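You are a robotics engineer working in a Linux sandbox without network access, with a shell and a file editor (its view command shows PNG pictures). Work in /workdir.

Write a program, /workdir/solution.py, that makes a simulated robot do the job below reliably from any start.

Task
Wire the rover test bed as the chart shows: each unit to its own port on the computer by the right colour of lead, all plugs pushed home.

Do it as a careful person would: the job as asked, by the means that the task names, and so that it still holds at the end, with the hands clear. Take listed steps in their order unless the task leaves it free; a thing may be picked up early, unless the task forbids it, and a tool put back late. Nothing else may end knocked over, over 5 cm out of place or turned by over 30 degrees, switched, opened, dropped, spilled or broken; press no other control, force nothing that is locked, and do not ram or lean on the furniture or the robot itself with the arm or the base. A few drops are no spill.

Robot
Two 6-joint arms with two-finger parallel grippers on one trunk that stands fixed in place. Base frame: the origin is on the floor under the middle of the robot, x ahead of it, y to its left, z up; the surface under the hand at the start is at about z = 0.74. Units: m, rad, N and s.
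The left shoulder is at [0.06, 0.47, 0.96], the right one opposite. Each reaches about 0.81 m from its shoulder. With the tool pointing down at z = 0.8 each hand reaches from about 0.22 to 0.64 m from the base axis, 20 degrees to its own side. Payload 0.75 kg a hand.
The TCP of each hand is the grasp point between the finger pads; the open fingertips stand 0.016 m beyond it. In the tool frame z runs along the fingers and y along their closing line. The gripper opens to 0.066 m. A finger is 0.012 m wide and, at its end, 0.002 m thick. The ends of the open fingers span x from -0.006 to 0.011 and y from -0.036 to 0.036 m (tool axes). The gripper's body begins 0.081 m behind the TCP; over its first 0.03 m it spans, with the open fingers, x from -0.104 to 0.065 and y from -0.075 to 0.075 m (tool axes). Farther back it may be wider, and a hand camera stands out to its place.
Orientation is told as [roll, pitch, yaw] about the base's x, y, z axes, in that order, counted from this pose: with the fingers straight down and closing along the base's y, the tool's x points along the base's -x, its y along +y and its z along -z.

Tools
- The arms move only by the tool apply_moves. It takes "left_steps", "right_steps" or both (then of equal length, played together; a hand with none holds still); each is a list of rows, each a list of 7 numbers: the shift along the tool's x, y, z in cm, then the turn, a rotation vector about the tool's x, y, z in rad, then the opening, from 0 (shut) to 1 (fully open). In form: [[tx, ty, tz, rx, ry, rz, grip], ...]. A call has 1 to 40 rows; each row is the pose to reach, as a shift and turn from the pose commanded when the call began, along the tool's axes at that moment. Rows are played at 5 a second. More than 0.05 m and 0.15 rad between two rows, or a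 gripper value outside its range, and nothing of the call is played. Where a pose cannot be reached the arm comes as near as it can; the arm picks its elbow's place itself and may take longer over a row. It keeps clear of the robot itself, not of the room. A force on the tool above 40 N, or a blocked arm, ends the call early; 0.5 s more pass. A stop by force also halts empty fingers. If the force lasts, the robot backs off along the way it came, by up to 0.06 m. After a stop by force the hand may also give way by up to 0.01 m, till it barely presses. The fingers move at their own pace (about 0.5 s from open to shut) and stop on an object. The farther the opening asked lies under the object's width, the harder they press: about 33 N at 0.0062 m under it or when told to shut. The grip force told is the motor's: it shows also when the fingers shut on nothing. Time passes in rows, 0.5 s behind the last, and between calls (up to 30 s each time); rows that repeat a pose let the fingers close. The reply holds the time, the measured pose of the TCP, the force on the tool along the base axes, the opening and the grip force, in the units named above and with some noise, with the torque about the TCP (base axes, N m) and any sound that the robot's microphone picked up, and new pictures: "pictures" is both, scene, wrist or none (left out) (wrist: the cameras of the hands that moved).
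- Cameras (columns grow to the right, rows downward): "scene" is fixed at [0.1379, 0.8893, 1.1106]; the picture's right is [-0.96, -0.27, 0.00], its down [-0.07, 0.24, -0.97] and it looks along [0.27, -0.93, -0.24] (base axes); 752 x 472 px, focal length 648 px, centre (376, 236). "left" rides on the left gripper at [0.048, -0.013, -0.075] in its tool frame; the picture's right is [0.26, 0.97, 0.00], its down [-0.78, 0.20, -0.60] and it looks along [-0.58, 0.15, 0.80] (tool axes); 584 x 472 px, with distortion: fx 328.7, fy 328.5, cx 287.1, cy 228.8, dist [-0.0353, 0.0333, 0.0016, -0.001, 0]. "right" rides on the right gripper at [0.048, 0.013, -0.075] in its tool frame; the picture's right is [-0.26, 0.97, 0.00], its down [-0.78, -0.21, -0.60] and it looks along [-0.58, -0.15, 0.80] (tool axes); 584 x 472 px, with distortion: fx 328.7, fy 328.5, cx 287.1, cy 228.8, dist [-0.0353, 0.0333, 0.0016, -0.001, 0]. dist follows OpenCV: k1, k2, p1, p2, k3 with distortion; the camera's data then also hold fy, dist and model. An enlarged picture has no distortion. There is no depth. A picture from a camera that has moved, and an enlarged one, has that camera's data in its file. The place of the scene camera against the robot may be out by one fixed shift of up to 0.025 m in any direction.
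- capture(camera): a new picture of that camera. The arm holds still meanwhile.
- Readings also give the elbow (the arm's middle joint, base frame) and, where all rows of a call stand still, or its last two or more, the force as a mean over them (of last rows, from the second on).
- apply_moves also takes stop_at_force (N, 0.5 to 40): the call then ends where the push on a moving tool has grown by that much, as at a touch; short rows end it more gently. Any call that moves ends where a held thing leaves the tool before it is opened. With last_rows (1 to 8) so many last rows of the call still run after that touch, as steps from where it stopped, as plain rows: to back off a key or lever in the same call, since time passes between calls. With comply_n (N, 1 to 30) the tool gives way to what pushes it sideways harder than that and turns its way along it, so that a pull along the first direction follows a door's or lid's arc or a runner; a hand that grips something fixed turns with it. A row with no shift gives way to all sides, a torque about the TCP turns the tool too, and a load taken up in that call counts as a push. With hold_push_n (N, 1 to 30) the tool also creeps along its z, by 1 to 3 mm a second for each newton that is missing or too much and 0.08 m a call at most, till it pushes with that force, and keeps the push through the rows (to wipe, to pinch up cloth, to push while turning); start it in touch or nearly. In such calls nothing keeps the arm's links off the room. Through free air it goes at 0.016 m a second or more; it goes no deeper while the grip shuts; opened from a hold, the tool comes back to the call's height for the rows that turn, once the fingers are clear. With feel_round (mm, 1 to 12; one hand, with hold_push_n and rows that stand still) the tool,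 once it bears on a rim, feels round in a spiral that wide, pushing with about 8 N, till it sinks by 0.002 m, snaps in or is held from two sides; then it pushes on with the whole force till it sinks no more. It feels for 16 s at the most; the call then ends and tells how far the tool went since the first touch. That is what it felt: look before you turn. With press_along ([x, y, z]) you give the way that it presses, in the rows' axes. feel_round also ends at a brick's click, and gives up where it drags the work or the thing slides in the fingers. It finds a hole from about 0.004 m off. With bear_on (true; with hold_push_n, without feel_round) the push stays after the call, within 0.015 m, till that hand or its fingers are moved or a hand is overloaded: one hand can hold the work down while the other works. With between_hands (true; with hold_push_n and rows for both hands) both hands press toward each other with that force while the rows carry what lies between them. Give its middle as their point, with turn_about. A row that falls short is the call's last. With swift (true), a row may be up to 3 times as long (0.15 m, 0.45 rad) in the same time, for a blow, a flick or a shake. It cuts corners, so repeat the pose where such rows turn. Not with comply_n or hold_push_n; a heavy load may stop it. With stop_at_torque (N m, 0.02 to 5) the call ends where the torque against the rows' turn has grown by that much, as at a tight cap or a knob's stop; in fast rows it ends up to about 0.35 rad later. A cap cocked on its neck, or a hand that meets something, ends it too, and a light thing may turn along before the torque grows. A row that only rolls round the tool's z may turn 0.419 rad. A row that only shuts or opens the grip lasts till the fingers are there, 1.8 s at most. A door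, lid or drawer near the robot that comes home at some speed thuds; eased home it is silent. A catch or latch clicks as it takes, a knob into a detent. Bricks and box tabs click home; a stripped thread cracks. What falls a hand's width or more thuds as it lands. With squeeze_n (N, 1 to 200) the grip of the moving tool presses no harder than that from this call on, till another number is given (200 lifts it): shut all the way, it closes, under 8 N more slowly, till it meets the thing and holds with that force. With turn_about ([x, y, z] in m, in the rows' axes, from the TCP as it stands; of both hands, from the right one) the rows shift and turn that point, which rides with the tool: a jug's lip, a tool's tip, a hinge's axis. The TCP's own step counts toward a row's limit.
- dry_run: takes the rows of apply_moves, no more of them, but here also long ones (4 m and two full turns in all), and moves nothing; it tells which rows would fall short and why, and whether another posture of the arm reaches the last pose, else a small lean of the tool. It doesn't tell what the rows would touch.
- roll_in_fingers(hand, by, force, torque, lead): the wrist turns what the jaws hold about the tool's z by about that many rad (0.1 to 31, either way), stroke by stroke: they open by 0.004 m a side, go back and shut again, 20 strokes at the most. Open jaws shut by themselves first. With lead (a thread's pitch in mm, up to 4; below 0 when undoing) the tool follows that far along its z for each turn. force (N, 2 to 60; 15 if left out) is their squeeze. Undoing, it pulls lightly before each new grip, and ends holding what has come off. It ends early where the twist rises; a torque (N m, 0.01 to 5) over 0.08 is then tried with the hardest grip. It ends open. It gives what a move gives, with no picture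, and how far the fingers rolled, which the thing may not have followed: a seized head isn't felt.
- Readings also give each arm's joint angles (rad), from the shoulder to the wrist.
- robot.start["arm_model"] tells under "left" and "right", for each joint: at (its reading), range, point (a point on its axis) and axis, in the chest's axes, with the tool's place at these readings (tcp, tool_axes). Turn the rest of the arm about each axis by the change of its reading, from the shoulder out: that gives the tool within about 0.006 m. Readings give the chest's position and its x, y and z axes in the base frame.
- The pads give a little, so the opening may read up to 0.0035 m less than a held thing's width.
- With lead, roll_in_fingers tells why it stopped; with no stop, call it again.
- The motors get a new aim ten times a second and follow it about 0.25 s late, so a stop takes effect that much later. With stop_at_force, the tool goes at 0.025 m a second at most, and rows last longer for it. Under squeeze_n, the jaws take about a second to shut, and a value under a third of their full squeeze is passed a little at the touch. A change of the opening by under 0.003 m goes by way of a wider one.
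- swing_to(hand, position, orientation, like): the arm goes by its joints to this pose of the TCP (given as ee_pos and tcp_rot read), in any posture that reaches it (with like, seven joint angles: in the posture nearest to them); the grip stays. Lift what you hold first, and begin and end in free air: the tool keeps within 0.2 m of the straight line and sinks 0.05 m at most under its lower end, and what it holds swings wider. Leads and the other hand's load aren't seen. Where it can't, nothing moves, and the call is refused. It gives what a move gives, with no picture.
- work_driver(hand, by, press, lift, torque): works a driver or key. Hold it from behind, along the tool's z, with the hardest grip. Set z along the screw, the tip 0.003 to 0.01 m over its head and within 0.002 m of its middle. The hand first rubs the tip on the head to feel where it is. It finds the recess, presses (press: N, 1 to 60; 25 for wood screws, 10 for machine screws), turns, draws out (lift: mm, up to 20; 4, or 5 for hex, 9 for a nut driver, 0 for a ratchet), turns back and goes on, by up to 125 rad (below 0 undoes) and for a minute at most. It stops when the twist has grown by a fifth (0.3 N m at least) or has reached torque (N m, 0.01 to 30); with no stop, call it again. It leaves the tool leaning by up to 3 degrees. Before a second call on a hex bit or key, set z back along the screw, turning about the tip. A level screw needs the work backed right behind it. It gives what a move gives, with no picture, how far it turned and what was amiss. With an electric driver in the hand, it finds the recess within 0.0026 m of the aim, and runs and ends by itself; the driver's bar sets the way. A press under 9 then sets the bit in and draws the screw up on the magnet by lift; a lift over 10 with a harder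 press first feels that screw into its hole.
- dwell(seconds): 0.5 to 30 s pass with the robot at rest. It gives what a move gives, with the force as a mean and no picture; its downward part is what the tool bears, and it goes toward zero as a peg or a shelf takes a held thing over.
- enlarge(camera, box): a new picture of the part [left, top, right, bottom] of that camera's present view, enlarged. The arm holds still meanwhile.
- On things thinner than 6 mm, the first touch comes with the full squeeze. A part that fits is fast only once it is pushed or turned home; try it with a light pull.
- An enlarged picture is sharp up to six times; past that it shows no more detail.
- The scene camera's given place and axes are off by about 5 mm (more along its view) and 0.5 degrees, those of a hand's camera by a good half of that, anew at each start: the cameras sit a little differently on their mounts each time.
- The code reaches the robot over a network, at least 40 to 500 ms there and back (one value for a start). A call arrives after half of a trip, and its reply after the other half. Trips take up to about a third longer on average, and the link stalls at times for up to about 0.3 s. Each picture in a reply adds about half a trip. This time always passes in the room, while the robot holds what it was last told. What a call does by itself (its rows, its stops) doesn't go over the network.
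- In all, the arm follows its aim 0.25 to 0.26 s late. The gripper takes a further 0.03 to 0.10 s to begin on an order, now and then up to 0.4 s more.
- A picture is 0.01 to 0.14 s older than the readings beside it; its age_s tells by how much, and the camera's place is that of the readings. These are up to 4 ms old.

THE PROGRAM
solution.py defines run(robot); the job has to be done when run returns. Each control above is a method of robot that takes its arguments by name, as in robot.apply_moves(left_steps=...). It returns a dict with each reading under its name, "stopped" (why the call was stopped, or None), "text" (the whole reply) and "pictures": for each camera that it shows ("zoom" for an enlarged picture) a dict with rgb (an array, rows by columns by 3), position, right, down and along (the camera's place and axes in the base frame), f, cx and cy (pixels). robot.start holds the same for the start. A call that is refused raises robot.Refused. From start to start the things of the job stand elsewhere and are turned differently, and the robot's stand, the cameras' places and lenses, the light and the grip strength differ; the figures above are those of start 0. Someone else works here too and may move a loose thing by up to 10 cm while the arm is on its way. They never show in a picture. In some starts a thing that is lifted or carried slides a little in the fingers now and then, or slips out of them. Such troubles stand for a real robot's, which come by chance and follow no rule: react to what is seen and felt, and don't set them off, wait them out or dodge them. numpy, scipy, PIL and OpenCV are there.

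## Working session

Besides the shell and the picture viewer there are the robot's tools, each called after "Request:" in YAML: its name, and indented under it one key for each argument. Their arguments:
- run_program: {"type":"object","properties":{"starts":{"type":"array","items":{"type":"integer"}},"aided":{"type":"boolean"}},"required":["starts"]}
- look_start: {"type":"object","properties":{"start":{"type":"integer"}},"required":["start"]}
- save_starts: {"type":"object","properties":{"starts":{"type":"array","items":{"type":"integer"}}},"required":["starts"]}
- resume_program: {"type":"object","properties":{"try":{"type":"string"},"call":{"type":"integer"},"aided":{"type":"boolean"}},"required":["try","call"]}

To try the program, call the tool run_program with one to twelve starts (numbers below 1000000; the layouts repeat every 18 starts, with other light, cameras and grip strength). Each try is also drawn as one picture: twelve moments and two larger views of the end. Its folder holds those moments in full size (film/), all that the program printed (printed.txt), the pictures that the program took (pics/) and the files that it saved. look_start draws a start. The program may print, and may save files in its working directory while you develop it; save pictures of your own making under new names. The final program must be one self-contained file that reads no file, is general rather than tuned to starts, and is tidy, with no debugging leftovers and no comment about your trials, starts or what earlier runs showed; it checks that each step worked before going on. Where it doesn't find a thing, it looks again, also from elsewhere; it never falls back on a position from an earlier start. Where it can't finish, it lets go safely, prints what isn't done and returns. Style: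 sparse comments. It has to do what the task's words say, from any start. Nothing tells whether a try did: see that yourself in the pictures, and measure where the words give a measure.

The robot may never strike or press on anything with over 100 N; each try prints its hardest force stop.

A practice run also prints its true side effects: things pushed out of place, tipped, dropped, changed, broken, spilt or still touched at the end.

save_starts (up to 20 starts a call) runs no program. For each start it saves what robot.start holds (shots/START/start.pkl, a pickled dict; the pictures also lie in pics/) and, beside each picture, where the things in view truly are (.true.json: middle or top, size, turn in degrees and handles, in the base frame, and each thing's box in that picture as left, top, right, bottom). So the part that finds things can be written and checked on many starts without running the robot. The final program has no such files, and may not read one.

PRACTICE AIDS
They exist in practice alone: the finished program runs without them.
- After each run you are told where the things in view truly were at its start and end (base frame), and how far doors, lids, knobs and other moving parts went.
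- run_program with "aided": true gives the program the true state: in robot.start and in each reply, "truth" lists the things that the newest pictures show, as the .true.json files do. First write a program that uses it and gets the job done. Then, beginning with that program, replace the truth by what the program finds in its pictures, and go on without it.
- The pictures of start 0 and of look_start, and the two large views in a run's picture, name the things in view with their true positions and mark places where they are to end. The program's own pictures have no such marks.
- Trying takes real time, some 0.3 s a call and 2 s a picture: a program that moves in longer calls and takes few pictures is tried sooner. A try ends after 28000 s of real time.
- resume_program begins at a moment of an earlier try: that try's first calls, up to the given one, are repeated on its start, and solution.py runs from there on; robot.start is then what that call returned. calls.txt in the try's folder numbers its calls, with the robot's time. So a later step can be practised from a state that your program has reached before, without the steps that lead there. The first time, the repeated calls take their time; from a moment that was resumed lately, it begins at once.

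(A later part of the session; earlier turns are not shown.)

Request:
run_program:
  starts: [73,74,77,78,66,68,90,93,134,99,87,82]

```text
start 73: the program ran to its end; ended at 443 s after 315 calls; force stops 0; side effects: none; picture: runs/035_start73/film.png
truly, at the start (base frame, m): blue lead middle [0.299, -0.106, 0.744]; blue plug middle [0.361, -0.003, 0.747], turned -61.0 degrees; blue plug middle [0.421, -0.118, 0.747], turned -65.0 degrees; red lead middle [0.305, 0.34, 0.743]; red plug middle [0.425, 0.344, 0.747], turned -121.0 degrees; red plug middle [0.358, 0.233, 0.747], turned -121.0 degrees; green lead middle [0.334, -0.118, 0.743]; green plug middle [0.441, -0.055, 0.747], turned -92.0 degrees; green plug middle [0.425, -0.186, 0.747], turned -87.0 degrees; yellow lead middle [0.334, 0.144, 0.743]; yellow plug middle [0.425, 0.23, 0.747], turned -83.0 degrees; yellow plug middle [0.44, 0.101, 0.747], turned -83.0 degrees
truly, at the end (base frame, m): blue lead middle [0.421, 0.154, 0.76]; blue plug middle [0.522, 0.21, 0.78], turned -91.0 degrees; blue plug middle [0.522, 0.099, 0.78], turned -90.0 degrees; red lead middle [0.448, 0.19, 0.766]; red plug middle [0.521, 0.325, 0.78], turned -90.0 degrees; red plug middle [0.521, 0.053, 0.78], turned -90.0 degrees; green lead middle [0.447, -0.128, 0.771]; green plug middle [0.52, 0.007, 0.78], turned -90.0 degrees; green plug middle [0.52, -0.264, 0.781], turned -92.0 degrees; yellow lead middle [0.422, -0.103, 0.76]; yellow plug middle [0.52, -0.039, 0.78], turned -90.0 degrees; yellow plug middle [0.521, -0.15, 0.78], turned -90.0 degrees
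All eight plugs are home.

start 74: the program ran to its end; ended at 419 s after 295 calls; force stops 0; side effects: none; picture: runs/035_start74/film.png
truly, at the start (base frame, m): blue lead middle [0.281, -0.103, 0.743]; blue plug middle [0.398, -0.073, 0.747], turned -108.0 degrees; blue plug middle [0.358, -0.197, 0.747], turned -108.0 degrees; red lead middle [0.341, 0.311, 0.743]; red plug middle [0.457, 0.343, 0.747], turned -108.0 degrees; red plug middle [0.417, 0.219, 0.747], turned -108.0 degrees; green lead middle [0.344, -0.332, 0.743]; green plug middle [0.461, -0.315, 0.747], turned -115.0 degrees; green plug middle [0.408, -0.433, 0.747], turned -115.0 degrees; yellow lead middle [0.275, 0.071, 0.743]; yellow plug middle [0.353, 0.162, 0.747], turned -73.0 degrees; yellow plug middle [0.39, 0.038, 0.747], turned -73.0 degrees
truly, at the end (base frame, m): blue lead middle [0.371, 0.104, 0.762]; blue plug middle [0.472, 0.16, 0.78], turned -90.0 degrees; blue plug middle [0.472, 0.049, 0.781], turned -91.0 degrees; red lead middle [0.398, 0.139, 0.767]; red plug middle [0.47, 0.275, 0.781], turned -90.0 degrees; red plug middle [0.471, 0.003, 0.78], turned -90.0 degrees; green lead middle [0.397, -0.179, 0.771]; green plug middle [0.47, -0.044, 0.78], turned -89.0 degrees; green plug middle [0.47, -0.315, 0.78], turned -90.0 degrees; yellow lead middle [0.372, -0.145, 0.759]; yellow plug middle [0.471, -0.089, 0.78], turned -90.0 degrees; yellow plug middle [0.471, -0.2, 0.78], turned -90.0 degrees
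All eight plugs are home.

start 77: the program ran to its end; ended at 548 s after 329 calls; force stops 0; side effects: none; picture: runs/035_start77/film.png
truly, at the start (base frame, m): blue lead middle [0.329, -0.165, 0.744]; blue plug middle [0.402, -0.068, 0.747], turned -70.0 degrees; blue plug middle [0.447, -0.19, 0.747], turned -69.0 degrees; red lead middle [0.28, 0.11, 0.743]; red plug middle [0.357, 0.202, 0.747], turned -73.0 degrees; red plug middle [0.395, 0.078, 0.747], turned -73.0 degrees; green lead middle [0.375, -0.314, 0.743]; green plug middle [0.469, -0.24, 0.747], turned -85.0 degrees; green plug middle [0.481, -0.37, 0.747], turned -85.0 degrees; yellow lead middle [0.361, -0.063, 0.743]; yellow plug middle [0.448, 0.019, 0.747], turned -80.0 degrees; yellow plug middle [0.471, -0.109, 0.747], turned -80.0 degrees
truly, at the end (base frame, m): blue lead middle [0.422, 0.106, 0.761]; blue plug middle [0.522, 0.16, 0.78], turned -90.0 degrees; blue plug middle [0.523, 0.049, 0.78], turned -90.0 degrees; red lead middle [0.448, 0.139, 0.766]; red plug middle [0.521, 0.275, 0.78], turned -90.0 degrees; red plug middle [0.521, 0.003, 0.78], turned -90.0 degrees; green lead middle [0.447, -0.179, 0.771]; green plug middle [0.52, -0.044, 0.78], turned -88.0 degrees; green plug middle [0.52, -0.315, 0.78], turned -90.0 degrees; yellow lead middle [0.421, -0.142, 0.76]; yellow plug middle [0.521, -0.089, 0.78], turned -91.0 degrees; yellow plug middle [0.521, -0.2, 0.78], turned -90.0 degrees
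All eight plugs are home.

start 78: the program ran to its end; ended at 364 s after 267 calls; force stops 0; side effects: none; picture: runs/035_start78/film.png
truly, at the start (base frame, m): blue lead middle [0.331, -0.073, 0.743]; blue plug middle [0.417, 0.011, 0.747], turned -79.0 degrees; blue plug middle [0.445, -0.116, 0.747], turned -78.0 degrees; red lead middle [0.343, 0.216, 0.743]; red plug middle [0.438, 0.289, 0.747], turned -85.0 degrees; red plug middle [0.448, 0.159, 0.747], turned -85.0 degrees; green lead middle [0.296, -0.231, 0.743]; green plug middle [0.408, -0.191, 0.747], turned -104.0 degrees; green plug middle [0.377, -0.317, 0.747], turned -104.0 degrees; yellow lead middle [0.279, -0.037, 0.744]; yellow plug middle [0.333, 0.063, 0.747], turned -64.0 degrees; yellow plug middle [0.4, -0.039, 0.747], turned -62.0 degrees
truly, at the end (base frame, m): blue lead middle [0.372, 0.154, 0.76]; blue plug middle [0.472, 0.21, 0.78], turned -90.0 degrees; blue plug middle [0.472, 0.099, 0.78], turned -90.0 degrees; red lead middle [0.399, 0.188, 0.766]; red plug middle [0.471, 0.325, 0.78], turned -90.0 degrees; red plug middle [0.471, 0.053, 0.78], turned -91.0 degrees; green lead middle [0.397, -0.129, 0.771]; green plug middle [0.47, 0.007, 0.78], turned -89.0 degrees; green plug middle [0.47, -0.265, 0.78], turned -90.0 degrees; yellow lead middle [0.372, -0.095, 0.76]; yellow plug middle [0.471, -0.039, 0.78], turned -90.0 degrees; yellow plug middle [0.471, -0.15, 0.78], turned -90.0 degrees
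All eight plugs are home.

start 66: the program ran to its end; ended at 534 s after 297 calls; force stops 0; side effects: none; picture: runs/035_start66/film.png
truly, at the start (base frame, m): blue lead middle [0.286, 0.058, 0.743]; blue plug middle [0.407, 0.052, 0.747], turned -125.0 degrees; blue plug middle [0.332, -0.054, 0.747], turned -125.0 degrees; red lead middle [0.349, 0.38, 0.743]; red plug middle [0.461, 0.422, 0.747], turned -102.0 degrees; red plug middle [0.434, 0.295, 0.747], turned -102.0 degrees; green lead middle [0.343, -0.132, 0.743]; green plug middle [0.459, -0.087, 0.747], turned -105.0 degrees; green plug middle [0.424, -0.213, 0.747], turned -105.0 degrees; yellow lead middle [0.259, 0.174, 0.744]; yellow plug middle [0.35, 0.253, 0.747], turned -80.0 degrees; yellow plug middle [0.368, 0.123, 0.747], turned -84.0 degrees
truly, at the end (base frame, m): blue lead middle [0.372, 0.204, 0.76]; blue plug middle [0.472, 0.26, 0.78], turned -90.0 degrees; blue plug middle [0.472, 0.149, 0.78], turned -90.0 degrees; red lead middle [0.397, 0.239, 0.771]; red plug middle [0.471, 0.375, 0.78], turned -90.0 degrees; red plug middle [0.471, 0.103, 0.78], turned -90.0 degrees; green lead middle [0.399, -0.08, 0.766]; green plug middle [0.47, 0.057, 0.78], turned -89.0 degrees; green plug middle [0.471, -0.215, 0.78], turned -90.0 degrees; yellow lead middle [0.372, -0.042, 0.761]; yellow plug middle [0.471, 0.011, 0.78], turned -90.0 degrees; yellow plug middle [0.471, -0.1, 0.78], turned -90.0 degrees
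All eight plugs are home.

start 68: the program ran to its end; ended at 486 s after 358 calls; force stops 1, the hardest at 40 N; side effects: none; picture: runs/035_start68/film.png
truly, at the start (base frame, m): blue lead middle [0.379, -0.065, 0.744]; blue plug middle [0.463, 0.004, 0.747], turned -76.0 degrees; blue plug middle [0.495, -0.122, 0.747], turned -76.0 degrees; red lead middle [0.311, 0.185, 0.743]; red plug middle [0.357, 0.295, 0.747], turned -55.0 degrees; red plug middle [0.43, 0.188, 0.747], turned -55.0 degrees; green lead middle [0.327, -0.361, 0.743]; green plug middle [0.41, -0.275, 0.747], turned -77.0 degrees; green plug middle [0.439, -0.401, 0.747], turned -77.0 degrees; yellow lead middle [0.296, -0.088, 0.743]; yellow plug middle [0.387, -0.011, 0.747], turned -83.0 degrees; yellow plug middle [0.403, -0.14, 0.747], turned -83.0 degrees
truly, at the end (base frame, m): blue lead middle [0.423, 0.069, 0.76]; blue plug middle [0.522, 0.11, 0.78], turned -90.0 degrees; blue plug middle [0.522, -0.001, 0.78], turned -90.0 degrees; red lead middle [0.447, 0.089, 0.77]; red plug middle [0.521, 0.225, 0.78], turned -90.0 degrees; red plug middle [0.521, -0.047, 0.78], turned -90.0 degrees; green lead middle [0.448, -0.23, 0.77]; green plug middle [0.52, -0.093, 0.78], turned -89.0 degrees; green plug middle [0.521, -0.365, 0.78], turned -90.0 degrees; yellow lead middle [0.424, -0.185, 0.758]; yellow plug middle [0.521, -0.139, 0.78], turned -90.0 degrees; yellow plug middle [0.521, -0.25, 0.78], turned -90.0 degrees
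A push ended early: the arm was stopped on its way.
All eight plugs are home.

start 90: the program ran to its end; ended at 595 s after 339 calls; force stops 0; side effects: none; picture: runs/035_start90/film.png
truly, at the start (base frame, m): blue lead middle [0.254, -0.024, 0.746]; blue plug middle [0.343, 0.059, 0.747], turned -80.0 degrees; blue plug middle [0.367, -0.069, 0.747], turned -79.0 degrees; red lead middle [0.314, 0.267, 0.743]; red plug middle [0.426, 0.31, 0.747], turned -102.0 degrees; red plug middle [0.399, 0.183, 0.747], turned -102.0 degrees; green lead middle [0.324, -0.081, 0.743]; green plug middle [0.431, -0.028, 0.747], turned -97.0 degrees; green plug middle [0.416, -0.157, 0.747], turned -97.0 degrees; yellow lead middle [0.261, 0.072, 0.743]; yellow plug middle [0.358, 0.142, 0.747], turned -87.0 degrees; yellow plug middle [0.364, 0.012, 0.747], turned -87.0 degrees
truly, at the end (base frame, m): blue lead middle [0.371, 0.197, 0.762]; blue plug middle [0.472, 0.26, 0.78], turned -90.0 degrees; blue plug middle [0.472, 0.149, 0.781], turned -91.0 degrees; red lead middle [0.398, 0.24, 0.766]; red plug middle [0.471, 0.375, 0.78], turned -90.0 degrees; red plug middle [0.471, 0.103, 0.78], turned -91.0 degrees; green lead middle [0.397, -0.079, 0.77]; green plug middle [0.47, 0.057, 0.78], turned -89.0 degrees; green plug middle [0.47, -0.215, 0.78], turned -90.0 degrees; yellow lead middle [0.373, -0.032, 0.759]; yellow plug middle [0.471, 0.011, 0.78], turned -91.0 degrees; yellow plug middle [0.471, -0.099, 0.78], turned -92.0 degrees
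All eight plugs are home.

start 93: the program ran to its end; ended at 592 s after 424 calls; force stops 0; side effects: none; picture: runs/035_start93/film.png
truly, at the start (base frame, m): blue lead middle [0.357, 0.023, 0.743]; blue plug middle [0.455, 0.093, 0.747], turned -87.0 degrees; blue plug middle [0.462, -0.037, 0.747], turned -87.0 degrees; red lead middle [0.266, 0.374, 0.743]; red plug middle [0.344, 0.47, 0.747], turned -64.0 degrees; red plug middle [0.368, 0.365, 0.747], turned -57.0 degrees; green lead middle [0.25, -0.004, 0.742]; green plug middle [0.361, 0.04, 0.747], turned -102.0 degrees; green plug middle [0.335, -0.087, 0.747], turned -101.0 degrees; yellow lead middle [0.348, 0.252, 0.743]; yellow plug middle [0.461, 0.302, 0.747], turned -92.0 degrees; yellow plug middle [0.434, 0.179, 0.747], turned -96.0 degrees
truly, at the end (base frame, m): blue lead middle [0.447, 0.205, 0.76]; blue plug middle [0.522, 0.309, 0.78], turned -88.0 degrees; blue plug middle [0.522, 0.198, 0.779], turned -89.0 degrees; red lead middle [0.448, 0.288, 0.767]; red plug middle [0.521, 0.425, 0.78], turned -89.0 degrees; red plug middle [0.521, 0.153, 0.78], turned -91.0 degrees; green lead middle [0.459, -0.023, 0.763]; green plug middle [0.52, 0.107, 0.78], turned -90.0 degrees; green plug middle [0.52, -0.165, 0.78], turned -90.0 degrees; yellow lead middle [0.444, 0.049, 0.76]; yellow plug middle [0.52, 0.061, 0.781], turned -91.0 degrees; yellow plug middle [0.52, -0.049, 0.78], turned -92.0 degrees
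A step did not work: the green plug is not seen well.
A step did not work: the plug does not sit well in the fingers.
The blue plug is not home in CAMERA on the computer.
The blue plug is not home in CAMERA on the computer.
All eight plugs are home.

start 134: the program ran to its end; ended at 702 s after 449 calls; force stops 0; side effects: none; picture: runs/035_start134/film.png
truly, at the start (base frame, m): blue lead middle [0.372, -0.136, 0.743]; blue plug middle [0.448, -0.064, 0.747], turned -71.0 degrees; blue plug middle [0.491, -0.187, 0.747], turned -71.0 degrees; red lead middle [0.261, 0.133, 0.743]; red plug middle [0.338, 0.224, 0.747], turned -73.0 degrees; red plug middle [0.376, 0.099, 0.747], turned -74.0 degrees; green lead middle [0.317, -0.15, 0.744]; green plug middle [0.438, -0.126, 0.747], turned -114.0 degrees; green plug middle [0.384, -0.245, 0.747], turned -114.0 degrees; yellow lead middle [0.265, 0.003, 0.743]; yellow plug middle [0.379, 0.042, 0.747], turned -104.0 degrees; yellow plug middle [0.347, -0.084, 0.747], turned -104.0 degrees
truly, at the end (base frame, m): blue lead middle [0.426, 0.107, 0.759]; blue plug middle [0.522, 0.16, 0.78], turned -90.0 degrees; blue plug middle [0.522, 0.049, 0.78], turned -89.0 degrees; red lead middle [0.448, 0.139, 0.764]; red plug middle [0.521, 0.275, 0.78], turned -89.0 degrees; red plug middle [0.521, 0.003, 0.78], turned -91.0 degrees; green lead middle [0.456, -0.185, 0.764]; green plug middle [0.52, -0.043, 0.78], turned -89.0 degrees; green plug middle [0.52, -0.315, 0.78], turned -90.0 degrees; yellow lead middle [0.445, -0.189, 0.758]; yellow plug middle [0.52, -0.09, 0.78], turned -88.0 degrees; yellow plug middle [0.52, -0.2, 0.781], turned -89.0 degrees
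A step did not work: another lead lies between the fingers.
The yellow plug is not home in MOTOR on the motor.
A step did not work: the fingers did not close on the yellow plug alone.
The yellow plug is not home in DRIVE on the computer.
The green plug is not home in RADIO on the radio.
All eight plugs are home.

start 99: the program ran to its end; ended at 411 s after 282 calls; force stops 0; side effects: none; picture: runs/035_start99/film.png
truly, at the start (base frame, m): blue lead middle [0.336, -0.146, 0.743]; blue plug middle [0.427, -0.066, 0.747], turned -81.0 degrees; blue plug middle [0.447, -0.194, 0.747], turned -81.0 degrees; red lead middle [0.387, 0.144, 0.744]; red plug middle [0.446, 0.246, 0.747], turned -67.0 degrees; red plug middle [0.511, 0.124, 0.747], turned -68.0 degrees; green lead middle [0.426, -0.44, 0.743]; green plug middle [0.471, -0.329, 0.747], turned -55.0 degrees; green plug middle [0.545, -0.436, 0.747], turned -55.0 degrees; yellow lead middle [0.351, 0.145, 0.743]; yellow plug middle [0.457, 0.193, 0.747], turned -99.0 degrees; yellow plug middle [0.443, 0.064, 0.747], turned -99.0 degrees
truly, at the end (base frame, m): blue lead middle [0.422, 0.105, 0.762]; blue plug middle [0.522, 0.16, 0.78], turned -90.0 degrees; blue plug middle [0.523, 0.049, 0.78], turned -90.0 degrees; red lead middle [0.461, 0.121, 0.771]; red plug middle [0.521, 0.274, 0.78], turned -88.0 degrees; red plug middle [0.521, 0.002, 0.78], turned -88.0 degrees; green lead middle [0.448, -0.178, 0.77]; green plug middle [0.52, -0.043, 0.78], turned -90.0 degrees; green plug middle [0.52, -0.315, 0.78], turned -90.0 degrees; yellow lead middle [0.46, -0.088, 0.767]; yellow plug middle [0.52, -0.088, 0.78], turned -93.0 degrees; yellow plug middle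 [0.521, -0.2, 0.78], turned -91.0 degrees
All eight plugs are home.

start 87: the program ran to its end; ended at 504 s after 321 calls; force stops 0; side effects: none; picture: runs/035_start87/film.png
truly, at the start (base frame, m): blue lead middle [0.291, 0.05, 0.744]; blue plug middle [0.407, 0.085, 0.747], turned -106.0 degrees; blue plug middle [0.372, -0.04, 0.747], turned -105.0 degrees; red lead middle [0.404, 0.452, 0.743]; red plug middle [0.502, 0.521, 0.747], turned -88.0 degrees; red plug middle [0.506, 0.391, 0.747], turned -88.0 degrees; green lead middle [0.261, -0.057, 0.743]; green plug middle [0.349, 0.024, 0.747], turned -81.0 degrees; green plug middle [0.371, -0.105, 0.747], turned -81.0 degrees; yellow lead middle [0.348, 0.322, 0.743]; yellow plug middle [0.467, 0.331, 0.747], turned -119.0 degrees; yellow plug middle [0.404, 0.217, 0.747], turned -119.0 degrees
truly, at the end (base frame, m): blue lead middle [0.422, 0.254, 0.76]; blue plug middle [0.522, 0.31, 0.78], turned -90.0 degrees; blue plug middle [0.522, 0.199, 0.78], turned -90.0 degrees; red lead middle [0.447, 0.289, 0.771]; red plug middle [0.521, 0.425, 0.78], turned -90.0 degrees; red plug middle [0.521, 0.153, 0.78], turned -91.0 degrees; green lead middle [0.447, -0.029, 0.771]; green plug middle [0.52, 0.107, 0.78], turned -89.0 degrees; green plug middle [0.52, -0.165, 0.78], turned -90.0 degrees; yellow lead middle [0.422, 0.005, 0.76]; yellow plug middle [0.521, 0.061, 0.78], turned -90.0 degrees; yellow plug middle [0.521, -0.05, 0.78], turned -90.0 degrees
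All eight plugs are home.

start 82: the program ran to its end; ended at 464 s after 284 calls; force stops 0; side effects: none; picture: runs/035_start82/film.png
truly, at the start (base frame, m): blue lead middle [0.382, -0.108, 0.743]; blue plug middle [0.425, 0.005, 0.747], turned -53.0 degrees; blue plug middle [0.503, -0.099, 0.747], turned -53.0 degrees; red lead middle [0.335, 0.378, 0.743]; red plug middle [0.455, 0.381, 0.747], turned -122.0 degrees; red plug middle [0.386, 0.27, 0.747], turned -122.0 degrees; green lead middle [0.265, -0.264, 0.743]; green plug middle [0.353, -0.183, 0.747], turned -80.0 degrees; green plug middle [0.375, -0.311, 0.747], turned -80.0 degrees; yellow lead middle [0.302, 0.074, 0.743]; yellow plug middle [0.359, 0.179, 0.747], turned -62.0 degrees; yellow plug middle [0.421, 0.065, 0.747], turned -62.0 degrees
truly, at the end (base frame, m): blue lead middle [0.422, 0.154, 0.761]; blue plug middle [0.522, 0.21, 0.78], turned -90.0 degrees; blue plug middle [0.522, 0.099, 0.78], turned -90.0 degrees; red lead middle [0.447, 0.189, 0.772]; red plug middle [0.521, 0.325, 0.78], turned -90.0 degrees; red plug middle [0.521, 0.053, 0.78], turned -90.0 degrees; green lead middle [0.448, -0.129, 0.771]; green plug middle [0.521, 0.007, 0.78], turned -90.0 degrees; green plug middle [0.521, -0.265, 0.78], turned -90.0 degrees; yellow lead middle [0.422, -0.095, 0.76]; yellow plug middle [0.521, -0.039, 0.78], turned -90.0 degrees; yellow plug middle [0.521, -0.15, 0.78], turned -90.0 degrees
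All eight plugs are home.
```

View /workdir/runs/035_start99/film.png

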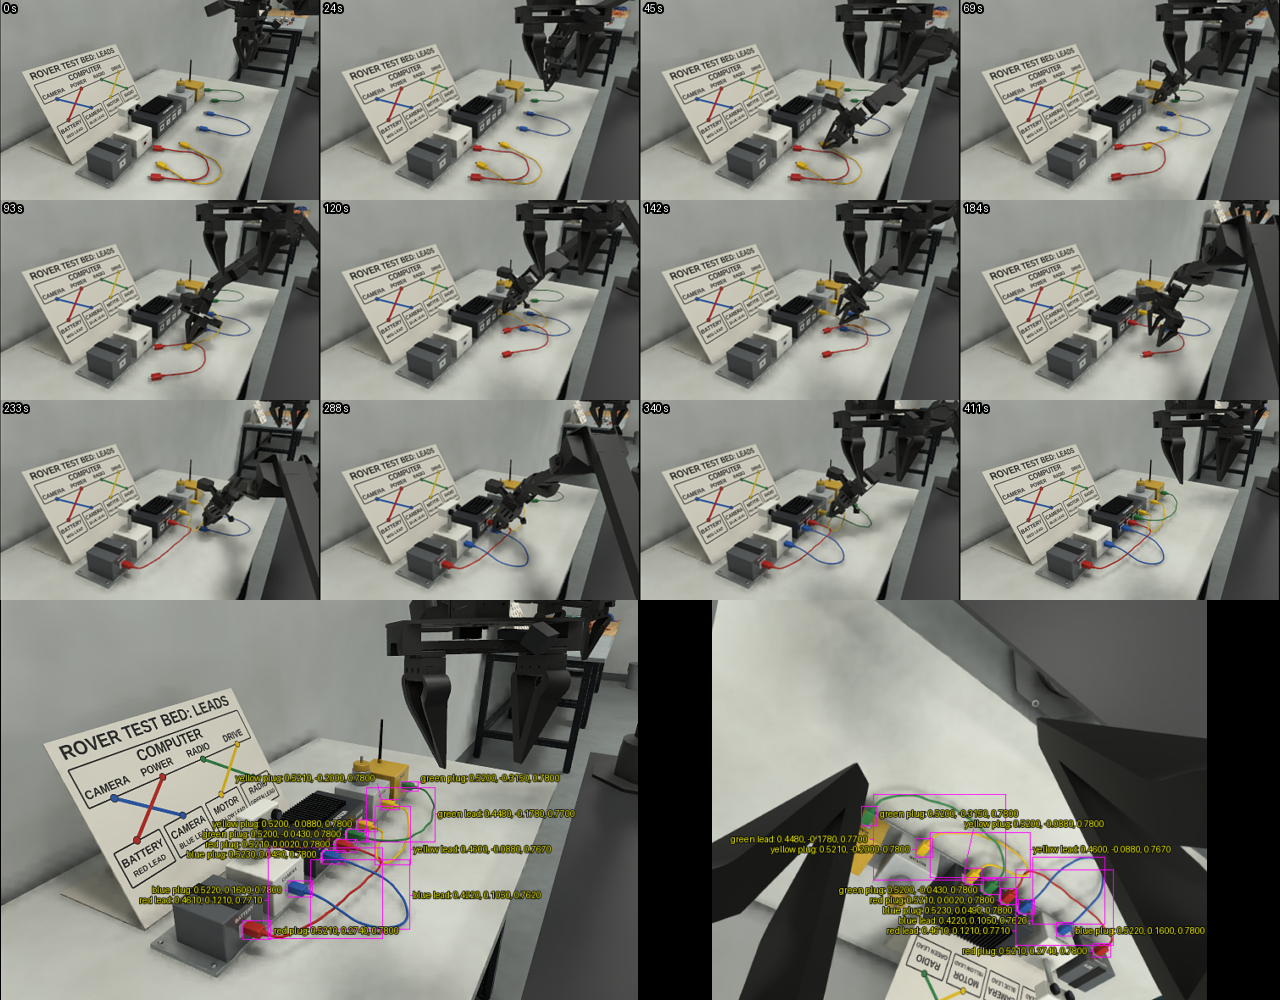

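```bash
cd /workdir; sed -n 1,330p solution.py
```

```text
"""Wires the rover test bed as its chart shows.

The hand cameras find the bed and the plugs by fitting their outlines. Each plug is picked up, lined up with its
socket by sight and pushed till it snaps in; at the end every plug is looked at, and pushed again if it stands out.
"""
import copy
import itertools
from collections import namedtuple

import cv2
import numpy as np
from scipy.spatial import KDTree
from scipy.spatial.transform import Rotation

# Lengths are in mm, angles in rad, poses are 4x4 matrices.
DEG = np.pi / 180
EX, EY, EZ = np.eye(3)


def pose(shift=(0, 0, 0), turn=(0, 0, 0)):
    T = np.eye(4)
    turn = np.asarray(turn, float)
    T[:3, :3] = turn if turn.ndim == 2 else cv2.Rodrigues(turn)[0]
    T[:3, 3] = shift
    return T


def inverse(T):
    return pose(-T[:3, :3].T @ T[:3, 3], T[:3, :3].T)


def apply(T, points):
    return np.asarray(points, float) @ T[:3, :3].T + T[:3, 3]


def rotvec(T):
    return Rotation.from_matrix(T[:3, :3]).as_rotvec()


def offset(T):
    return np.r_[T[:3, 3], rotvec(T)]


def moved(T, by):
    return T @ pose(by[:3], by[3:6])


def unit(v):
    return v / np.maximum(np.linalg.norm(v, axis=-1, keepdims=True), 1e-9)


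def wrap(angle):
    return (angle + np.pi) % (2 * np.pi) - np.pi


def heading(T):
    return np.arctan2(T[1, 0], T[0, 0])


def weights(*sigmas):
    return np.diag(1 / np.array(sigmas, float) ** 2)


def corners(low, high):
    return np.array(list(itertools.product(*zip(low, high))), float)


def box_distance(points, low, high):
    outside = np.maximum(np.subtract(low, points), np.subtract(points, high))
    return np.linalg.norm(outside.clip(0), axis=-1) + outside.max(-1).clip(None, 0)


def excess(tone, colour):
    r, g, b = np.moveaxis(tone, -1, 0)
    if colour == "red":
        return (r - np.maximum(1.5 * g - 0.5 * b, b)).clip(0) / 0.7
    if colour == "yellow":
        return (np.minimum(r, g) - b - 0.5 * np.abs(r - g)).clip(0) / 0.5
    if colour == "green":
        return (g - np.maximum(r, 0.3 * r + 0.7 * b)).clip(0) / 0.45
    return (b - np.maximum(r, 0.3 * r + 0.7 * g)).clip(0) / 0.55


class View:
    """A picture without distortion."""

    def __init__(self, picture):
        self.f = float(picture["f"])
        self.centre = np.array([picture["cx"], picture["cy"]], float)
        rgb = np.ascontiguousarray(picture["rgb"])
        self.size = np.array(rgb.shape[1::-1])
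        if picture.get("dist") is not None:
            ideal = np.array([[self.f, 0, self.centre[0]], [0, self.f, self.centre[1]], [0, 0, 1]])
            real = ideal.copy()
            real[1, 1] = picture.get("fy", self.f)
            maps = cv2.initUndistortRectifyMap(real, np.array(picture["dist"], float), None, ideal,
                                               tuple(self.size.tolist()), cv2.CV_32FC1)
            rgb = cv2.remap(rgb, *maps, cv2.INTER_CUBIC, borderMode=cv2.BORDER_REPLICATE)
        self.rgb = cv2.GaussianBlur(rgb.astype(np.float32), (0, 0), 0.6)
        self.grey = np.log(self.rgb.mean(2) + 15)
        dots = self.rgb[::4, ::4].reshape(-1, 3) + 1
        plain = dots.min(1) * (dots.min(1) > 0.68 * dots.max(1))
        self.white = np.median(dots[plain >= np.quantile(plain, 0.75)], 0)
        self.tone = self.rgb / self.white
        self.free = np.ones_like(self.grey)

    def tint(self, colour):
        """How much of a lead's colour each pixel holds: about 1 on the lead, 0 on grey."""
        return excess(self.tone, colour) / (self.tone.max(2) + 0.06)

    def other_leads(self, colour):
        return [self.tint(other) > 0.45 for other in CHART if other != colour]

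    def only(self, colour):
        """The same picture with the other leads masked out."""
        view = copy.copy(self)
        view.free = self.free * (cv2.dilate(np.any(self.other_leads(colour), 0).astype(np.uint8), np.ones((3, 3))) == 0)
        return view

    def cutout(self, colour):
        """From -1 on a lead to 0 beside it, in step with the light, so that blur leaves its edges in place."""
        amount = excess(self.tone.clip(0) ** 2.2, colour)
        nearby = cv2.blur(cv2.dilate(amount, np.ones((21, 21))), (9, 9))
        return -amount / (nearby + 0.02)

    def project(self, points):
        return points[..., :2] / np.maximum(points[..., 2:], 5.0) * self.f + self.centre

    def rays(self, pixels):
        flat = (np.asarray(pixels, float) - self.centre) / self.f
        return np.concatenate([flat, np.ones_like(flat[..., :1])], -1)

    def inside(self, pixels, margin=3):
        return ((pixels >= margin) & (pixels <= self.size - 1 - margin)).all(-1)

    def shows(self, points):
        pixels = self.project(points)
        return self.inside(pixels) & (sample(self.free, pixels) > 0.5)


def sample(image, pixels):
    flat = np.clip(pixels, -9999, 9999).reshape(-1, 2).astype(np.float32)
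    grid = np.pad(flat, ((0, 1024 - len(flat) % 1024), (0, 0))).reshape(-1, 1024, 2)
    values = cv2.remap(image, grid, None, cv2.INTER_LINEAR, borderMode=cv2.BORDER_REPLICATE)
    return values.reshape((-1,) + image.shape[2:])[:len(flat)].reshape(pixels.shape[:-1] + image.shape[2:])


# An outline has one row per edge point: place, direction of the edge, direction to its brighter side, kind.
STEP, LINE, EITHER = 0, 1, 2


def segment(a, b, bright, kind=STEP, spacing=1.5):
    a, b = np.array(a, float), np.array(b, float)
    n = max(2, int(np.linalg.norm(b - a) / spacing))
    places = a + (np.arange(n)[:, None] + 0.5) / n * (b - a)
    return np.c_[places, np.tile(np.r_[unit(b - a), bright, kind], (n, 1))]


def in_picture(view, T, outline):
    points = apply(T, outline[:, :3])
    plane = np.cross(points, outline[:, 3:6] @ T[:3, :3].T)
    side = np.sign((plane * (outline[:, 6:9] @ T[:3, :3].T)).sum(1, keepdims=True))
    return points, view.project(points), unit(plane[:, :2] * side)


def find_edges(image, pixels, normals, kinds, reach, least):
    """Distance along each normal to the best edge within reach, and that edge's weight."""
    span = int(np.ceil(np.max(reach))) + 3
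    steps = np.arange(-span, span + 1)
    across = normals[:, ::-1] * [1, -1]
    grid = pixels[:, None] + steps[:, None] * normals[:, None]
    profile = np.mean([sample(image, grid + k * across[:, None]) for k in (-2, -1, 0, 1, 2)], 0)
    slope = (profile[:, 3:-1] - profile[:, 1:-3]) * 0.6 + (profile[:, 4:] - profile[:, :-4]) * 0.3
    dip = (profile[:, 4:] + profile[:, :-4]) / 2 - profile[:, 2:-2]
    kinds = kinds[:, None]
    answer = np.where(kinds == STEP, slope, np.where(kinds == LINE, dip, np.abs(slope)))
    steps, mid = steps[3:-3], answer[:, 1:-1]
    peak = (mid >= answer[:, 2:]) & (mid > answer[:, :-2]) & (mid > least)
    near = np.exp(-(steps / np.reshape(reach, (-1, 1))) ** 2)
    best = np.argmax(peak * mid * near, 1)
    row = np.arange(len(best))
    a, b, c = (answer[row, best + k] for k in range(3))
    distance = steps[best] + np.clip(0.5 * (a - c) / np.minimum(a - 2 * b + c, -1e-9), -1, 1)
    return distance, peak[row, best] * np.clip(b / (3 * least), 0, 1)


def edge_jacobian(view, T, outline, points, normals):
    slope = np.c_[normals, -(normals * points[:, :2]).sum(1) / points[:, 2]] * view.f / points[:, 2:]
    slope = slope @ T[:3, :3]
    return np.c_[slope, np.cross(outline[:, :3], slope)]


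def box_outline(eye, low, high, radius, spacing, kind=STEP):
    """The straight parts of a rounded box's silhouette, brighter side outward."""
    middle, half = np.add(low, high) / 2, np.subtract(high, low) / 2 - radius
    rows = [np.zeros((0, 10))]
    for k, a, b, way in itertools.product(range(3), (1, -1), (1, -1), (1, -1)):
        along, u, v = np.roll(np.eye(3), -k, 0) * [[1], [a], [b]]
        core = middle + (u + v) * half
        to_eye = np.array([u, v]) @ (eye - core)
        angle = np.arctan2(to_eye[1], to_eye[0]) + way * np.arccos(radius / max(radius, np.linalg.norm(to_eye)))
        if min(np.cos(angle), np.sin(angle)) >= 0:
            out = u * np.cos(angle) + v * np.sin(angle)
            rim = core + out * radius
            rows.append(segment(rim - along * half, rim + along * half, out, kind, spacing))
    return np.vstack(rows)


def through_box(starts, end, low, high):
    """Which of the straight ways from starts to end pass through the box."""
    way = end - starts
    way = np.where(np.abs(way) < 1e-9, 1e-9, way)
    a, b = (np.array(low) - starts) / way, (np.array(high) - starts) / way
    return np.minimum(a, b).max(-1).clip(0) < np.maximum(a, b).min(-1).clip(None, 1)


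class Fit:
    """A model's pose in the camera frame, found by drawing its outline onto the edges of a picture."""

    def __init__(self, view, image, free, outline_from, start, prior, stiffness, reaches, least):
        T = start
        for reach in reaches:
            outline = outline_from(inverse(T)[:3, 3])
            points, pixels, normals = in_picture(view, T, outline)
            shown = view.inside(pixels) & (points[:, 2] > 30) & (sample(free, pixels) > 0.5)
            self.pose, self.outline, self.matched = T, outline[shown], np.zeros(shown.sum(), bool)
            if shown.sum() < 8:
                break
            points, pixels, normals = points[shown], pixels[shown], normals[shown]
            distance, strength = find_edges(image, pixels, normals, self.outline[:, 9], reach, least)
            J = edge_jacobian(view, T, self.outline, points, normals)
            noise = 0.6 + 0.12 * view.f / points[:, 2]
            pull, step = stiffness @ offset(inverse(T) @ prior), np.zeros(6)
            for scale in (1, 0.6, 0.4, 0.3, 0.25, 0.25):
                w = strength / (1 + ((distance - J @ step) / (scale * reach)) ** 2) / noise ** 2
                self.information = J.T @ (w[:, None] * J)
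                step = np.linalg.solve(self.information + stiffness, J.T @ (w * distance) + pull)
            self.matched = (strength > 0) & (np.abs(distance - J @ step) < 0.6 + noise)
            self.pose = T = moved(T, step)
        self.count = int(self.matched.sum())
        self.share = self.count / max(1, len(self.matched))


def best_shift(view, image, free, outline, starts, span, blur):
    """The pose, among starts shifted across the view by up to span, whose outline lies best on edges."""
    slope = np.dstack(np.gradient(cv2.GaussianBlur(image, (0, 0), blur))[::-1]) * free[..., None]
    slope /= np.linalg.norm(slope, axis=2, keepdims=True) + 0.06 / blur
    slope[[0, -1]] = slope[:, [0, -1]] = 0
    best = -np.inf, starts[0]
    for T in starts:
        points, pixels, normals = in_picture(view, T, outline)
        use = np.flatnonzero(view.inside(pixels, -20) & (points[:, 2] > 30) & (outline[:, 9] != LINE))
        if len(use) < 8:
            continue
        use = use[::1 + len(use) // 250]
        step = blur * np.median(points[use, 2]) / view.f
        n = int(np.ceil(span / step))
        shifts = np.mgrid[-n:n + 1, -n:n + 1, :1].reshape(3, -1).T * step
        answer = (sample(slope, view.project(points[use] + shifts[:, None])) * normals[use]).sum(2)
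        score = np.where(outline[use, 9] == EITHER, np.abs(answer), answer).mean(1)
        if score.max() > best[0]:
            best = score.max(), pose(shifts[score.argmax()]) @ T
    return best[1]


# Bed frame: origin on the table under the middle of the computer's face, x into the face, y to the left, z up.
Unit = namedtuple("Unit", "y half depth top dark")
Socket = namedtuple("Socket", "colour unit label y shape")
UNITS = {"battery": Unit(295, 44, 90, 74, True), "camera": Unit(180, 44, 90, 74, False),
         "computer": Unit(0, 100, 110, 76, True), "motor": Unit(-180, 44, 90, 74, False),
         "radio": Unit(-295, 44, 90, 74, False)}
SOCKETS = [Socket("red", "battery", "BATTERY", 295, "round"), Socket("red", "computer", "POWER", 23, "round"),
           Socket("blue", "camera", "CAMERA", 180, "square"), Socket("blue", "computer", "CAMERA", 69, "square"),
           Socket("yellow", "computer", "DRIVE", -69, "round"), Socket("yellow", "motor", "MOTOR", -180, "round"),
           Socket("green", "computer", "RADIO", -23, "flat"), Socket("green", "radio", "RADIO", -295, "flat")]
CHART = {left.colour: (left, right) for left, right in zip(SOCKETS[::2], SOCKETS[1::2])}
TABLE, SOCKET_Z = 740.0, 40.0
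PLATE = (0, -364, 0), (125, 364, 10)
CASES = [((0, box.y - box.half, 0), (box.depth, box.y + box.half, box.top)) for box in UNITS.values()]
FITTINGS = [((28, -62, 70), (112, 62, 88)),  # heat sink
            ((47, 172, 70), (63, 188, 130)), ((28, 143, 126), (80, 217, 166)),  # camera mast and head
            ((30, -205, 70), (80, -155, 138)),  # motor
            ((63, -324, 70), (77, -310, 195))]  # aerial
SURROUNDINGS = [((175, -260, 0), (400, 260, 280)), ((-900, -900, -50), (900, 900, 0))]  # chart and table


def rectangle(middle, half_y, half_z, corner, bright, kind, spacing):
    rows = []
    for across, along, a, b in ((EY, EZ, half_y, half_z - corner), (EZ, EY, half_z, half_y - corner)):
        for side in (1, -1):
            edge = middle + across * side * a
            rows.append(segment(edge - along * b, edge + along * b, across * side * bright, kind, spacing))
    return np.vstack(rows)


def socket_outline(socket, spacing):
    middle = np.array([0, socket.y, SOCKET_Z])
    bezel = rectangle(middle, 13.85, 10.85, 1.8, -1, STEP if UNITS[socket.unit].dark else LINE, spacing)
    if socket.shape != "round":
        half = (6.5, 4.5) if socket.shape == "square" else (6.6, 2.8)
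        return np.vstack([bezel, rectangle(middle - 0.3 * EX, *half, 0.5, 1, STEP, spacing)])
    angle = np.linspace(0, 2 * np.pi, int(24 / spacing), endpoint=False)
    out = np.c_[0 * angle, np.cos(angle), np.sin(angle)]
    return np.vstack([bezel, np.c_[middle - 0.3 * EX + 3.2 * out, np.cross(out, EX), out, 0 * angle + STEP]])


def bed_outline(eye, spacing):
    rows = [socket_outline(socket, spacing) for socket in SOCKETS]
    for box in UNITS.values():
        low, high = (0, box.y - box.half, 8), (box.depth, box.y + box.half, box.top)
        rim = box_outline(eye, low, high, 3.2, 3 * spacing, STEP if box.dark else EITHER)
        foot = segment((0, low[1] + 4, 9.2), (0, high[1] - 4, 9.2), -EZ, STEP, 3 * spacing)
        rows += [rim[rim[:, 2] > 13], foot]
    outline = np.vstack(rows)
    boxes = FITTINGS + [(np.add(low, 2), np.subtract(high, 2)) for low, high in CASES]
    hidden = np.any([through_box(outline[:, :3], eye, *box) for box in boxes], 0)
    return outline[~hidden]


def guess_bed(view, camera):
    """Rough poses of the bed in the base frame, from its pattern of dark, light and yellow units."""
    dark = np.clip((0.72 - view.tone.max(2)) / 0.25, 0, 1)
    yellow = np.clip(1.5 * view.tint("yellow"), 0, 1)
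    looks = np.dstack([2 * dark - 1, 0.3 - 1.3 * np.maximum(dark, yellow), 3 * yellow - 1]) * view.free[..., None]
    looks = cv2.GaussianBlur(looks, (0, 0), 3)
    looks[[0, -1]] = looks[:, [0, -1]] = 0
    spots = [(-20, y, 0, 1) for y in range(-360, 361, 30)]
    for name, box in UNITS.items():
        kind = 0 if box.dark else 2 if name == "radio" else 1
        for y in np.linspace(box.y - box.half + 8, box.y + box.half - 8, box.half // 11):
```

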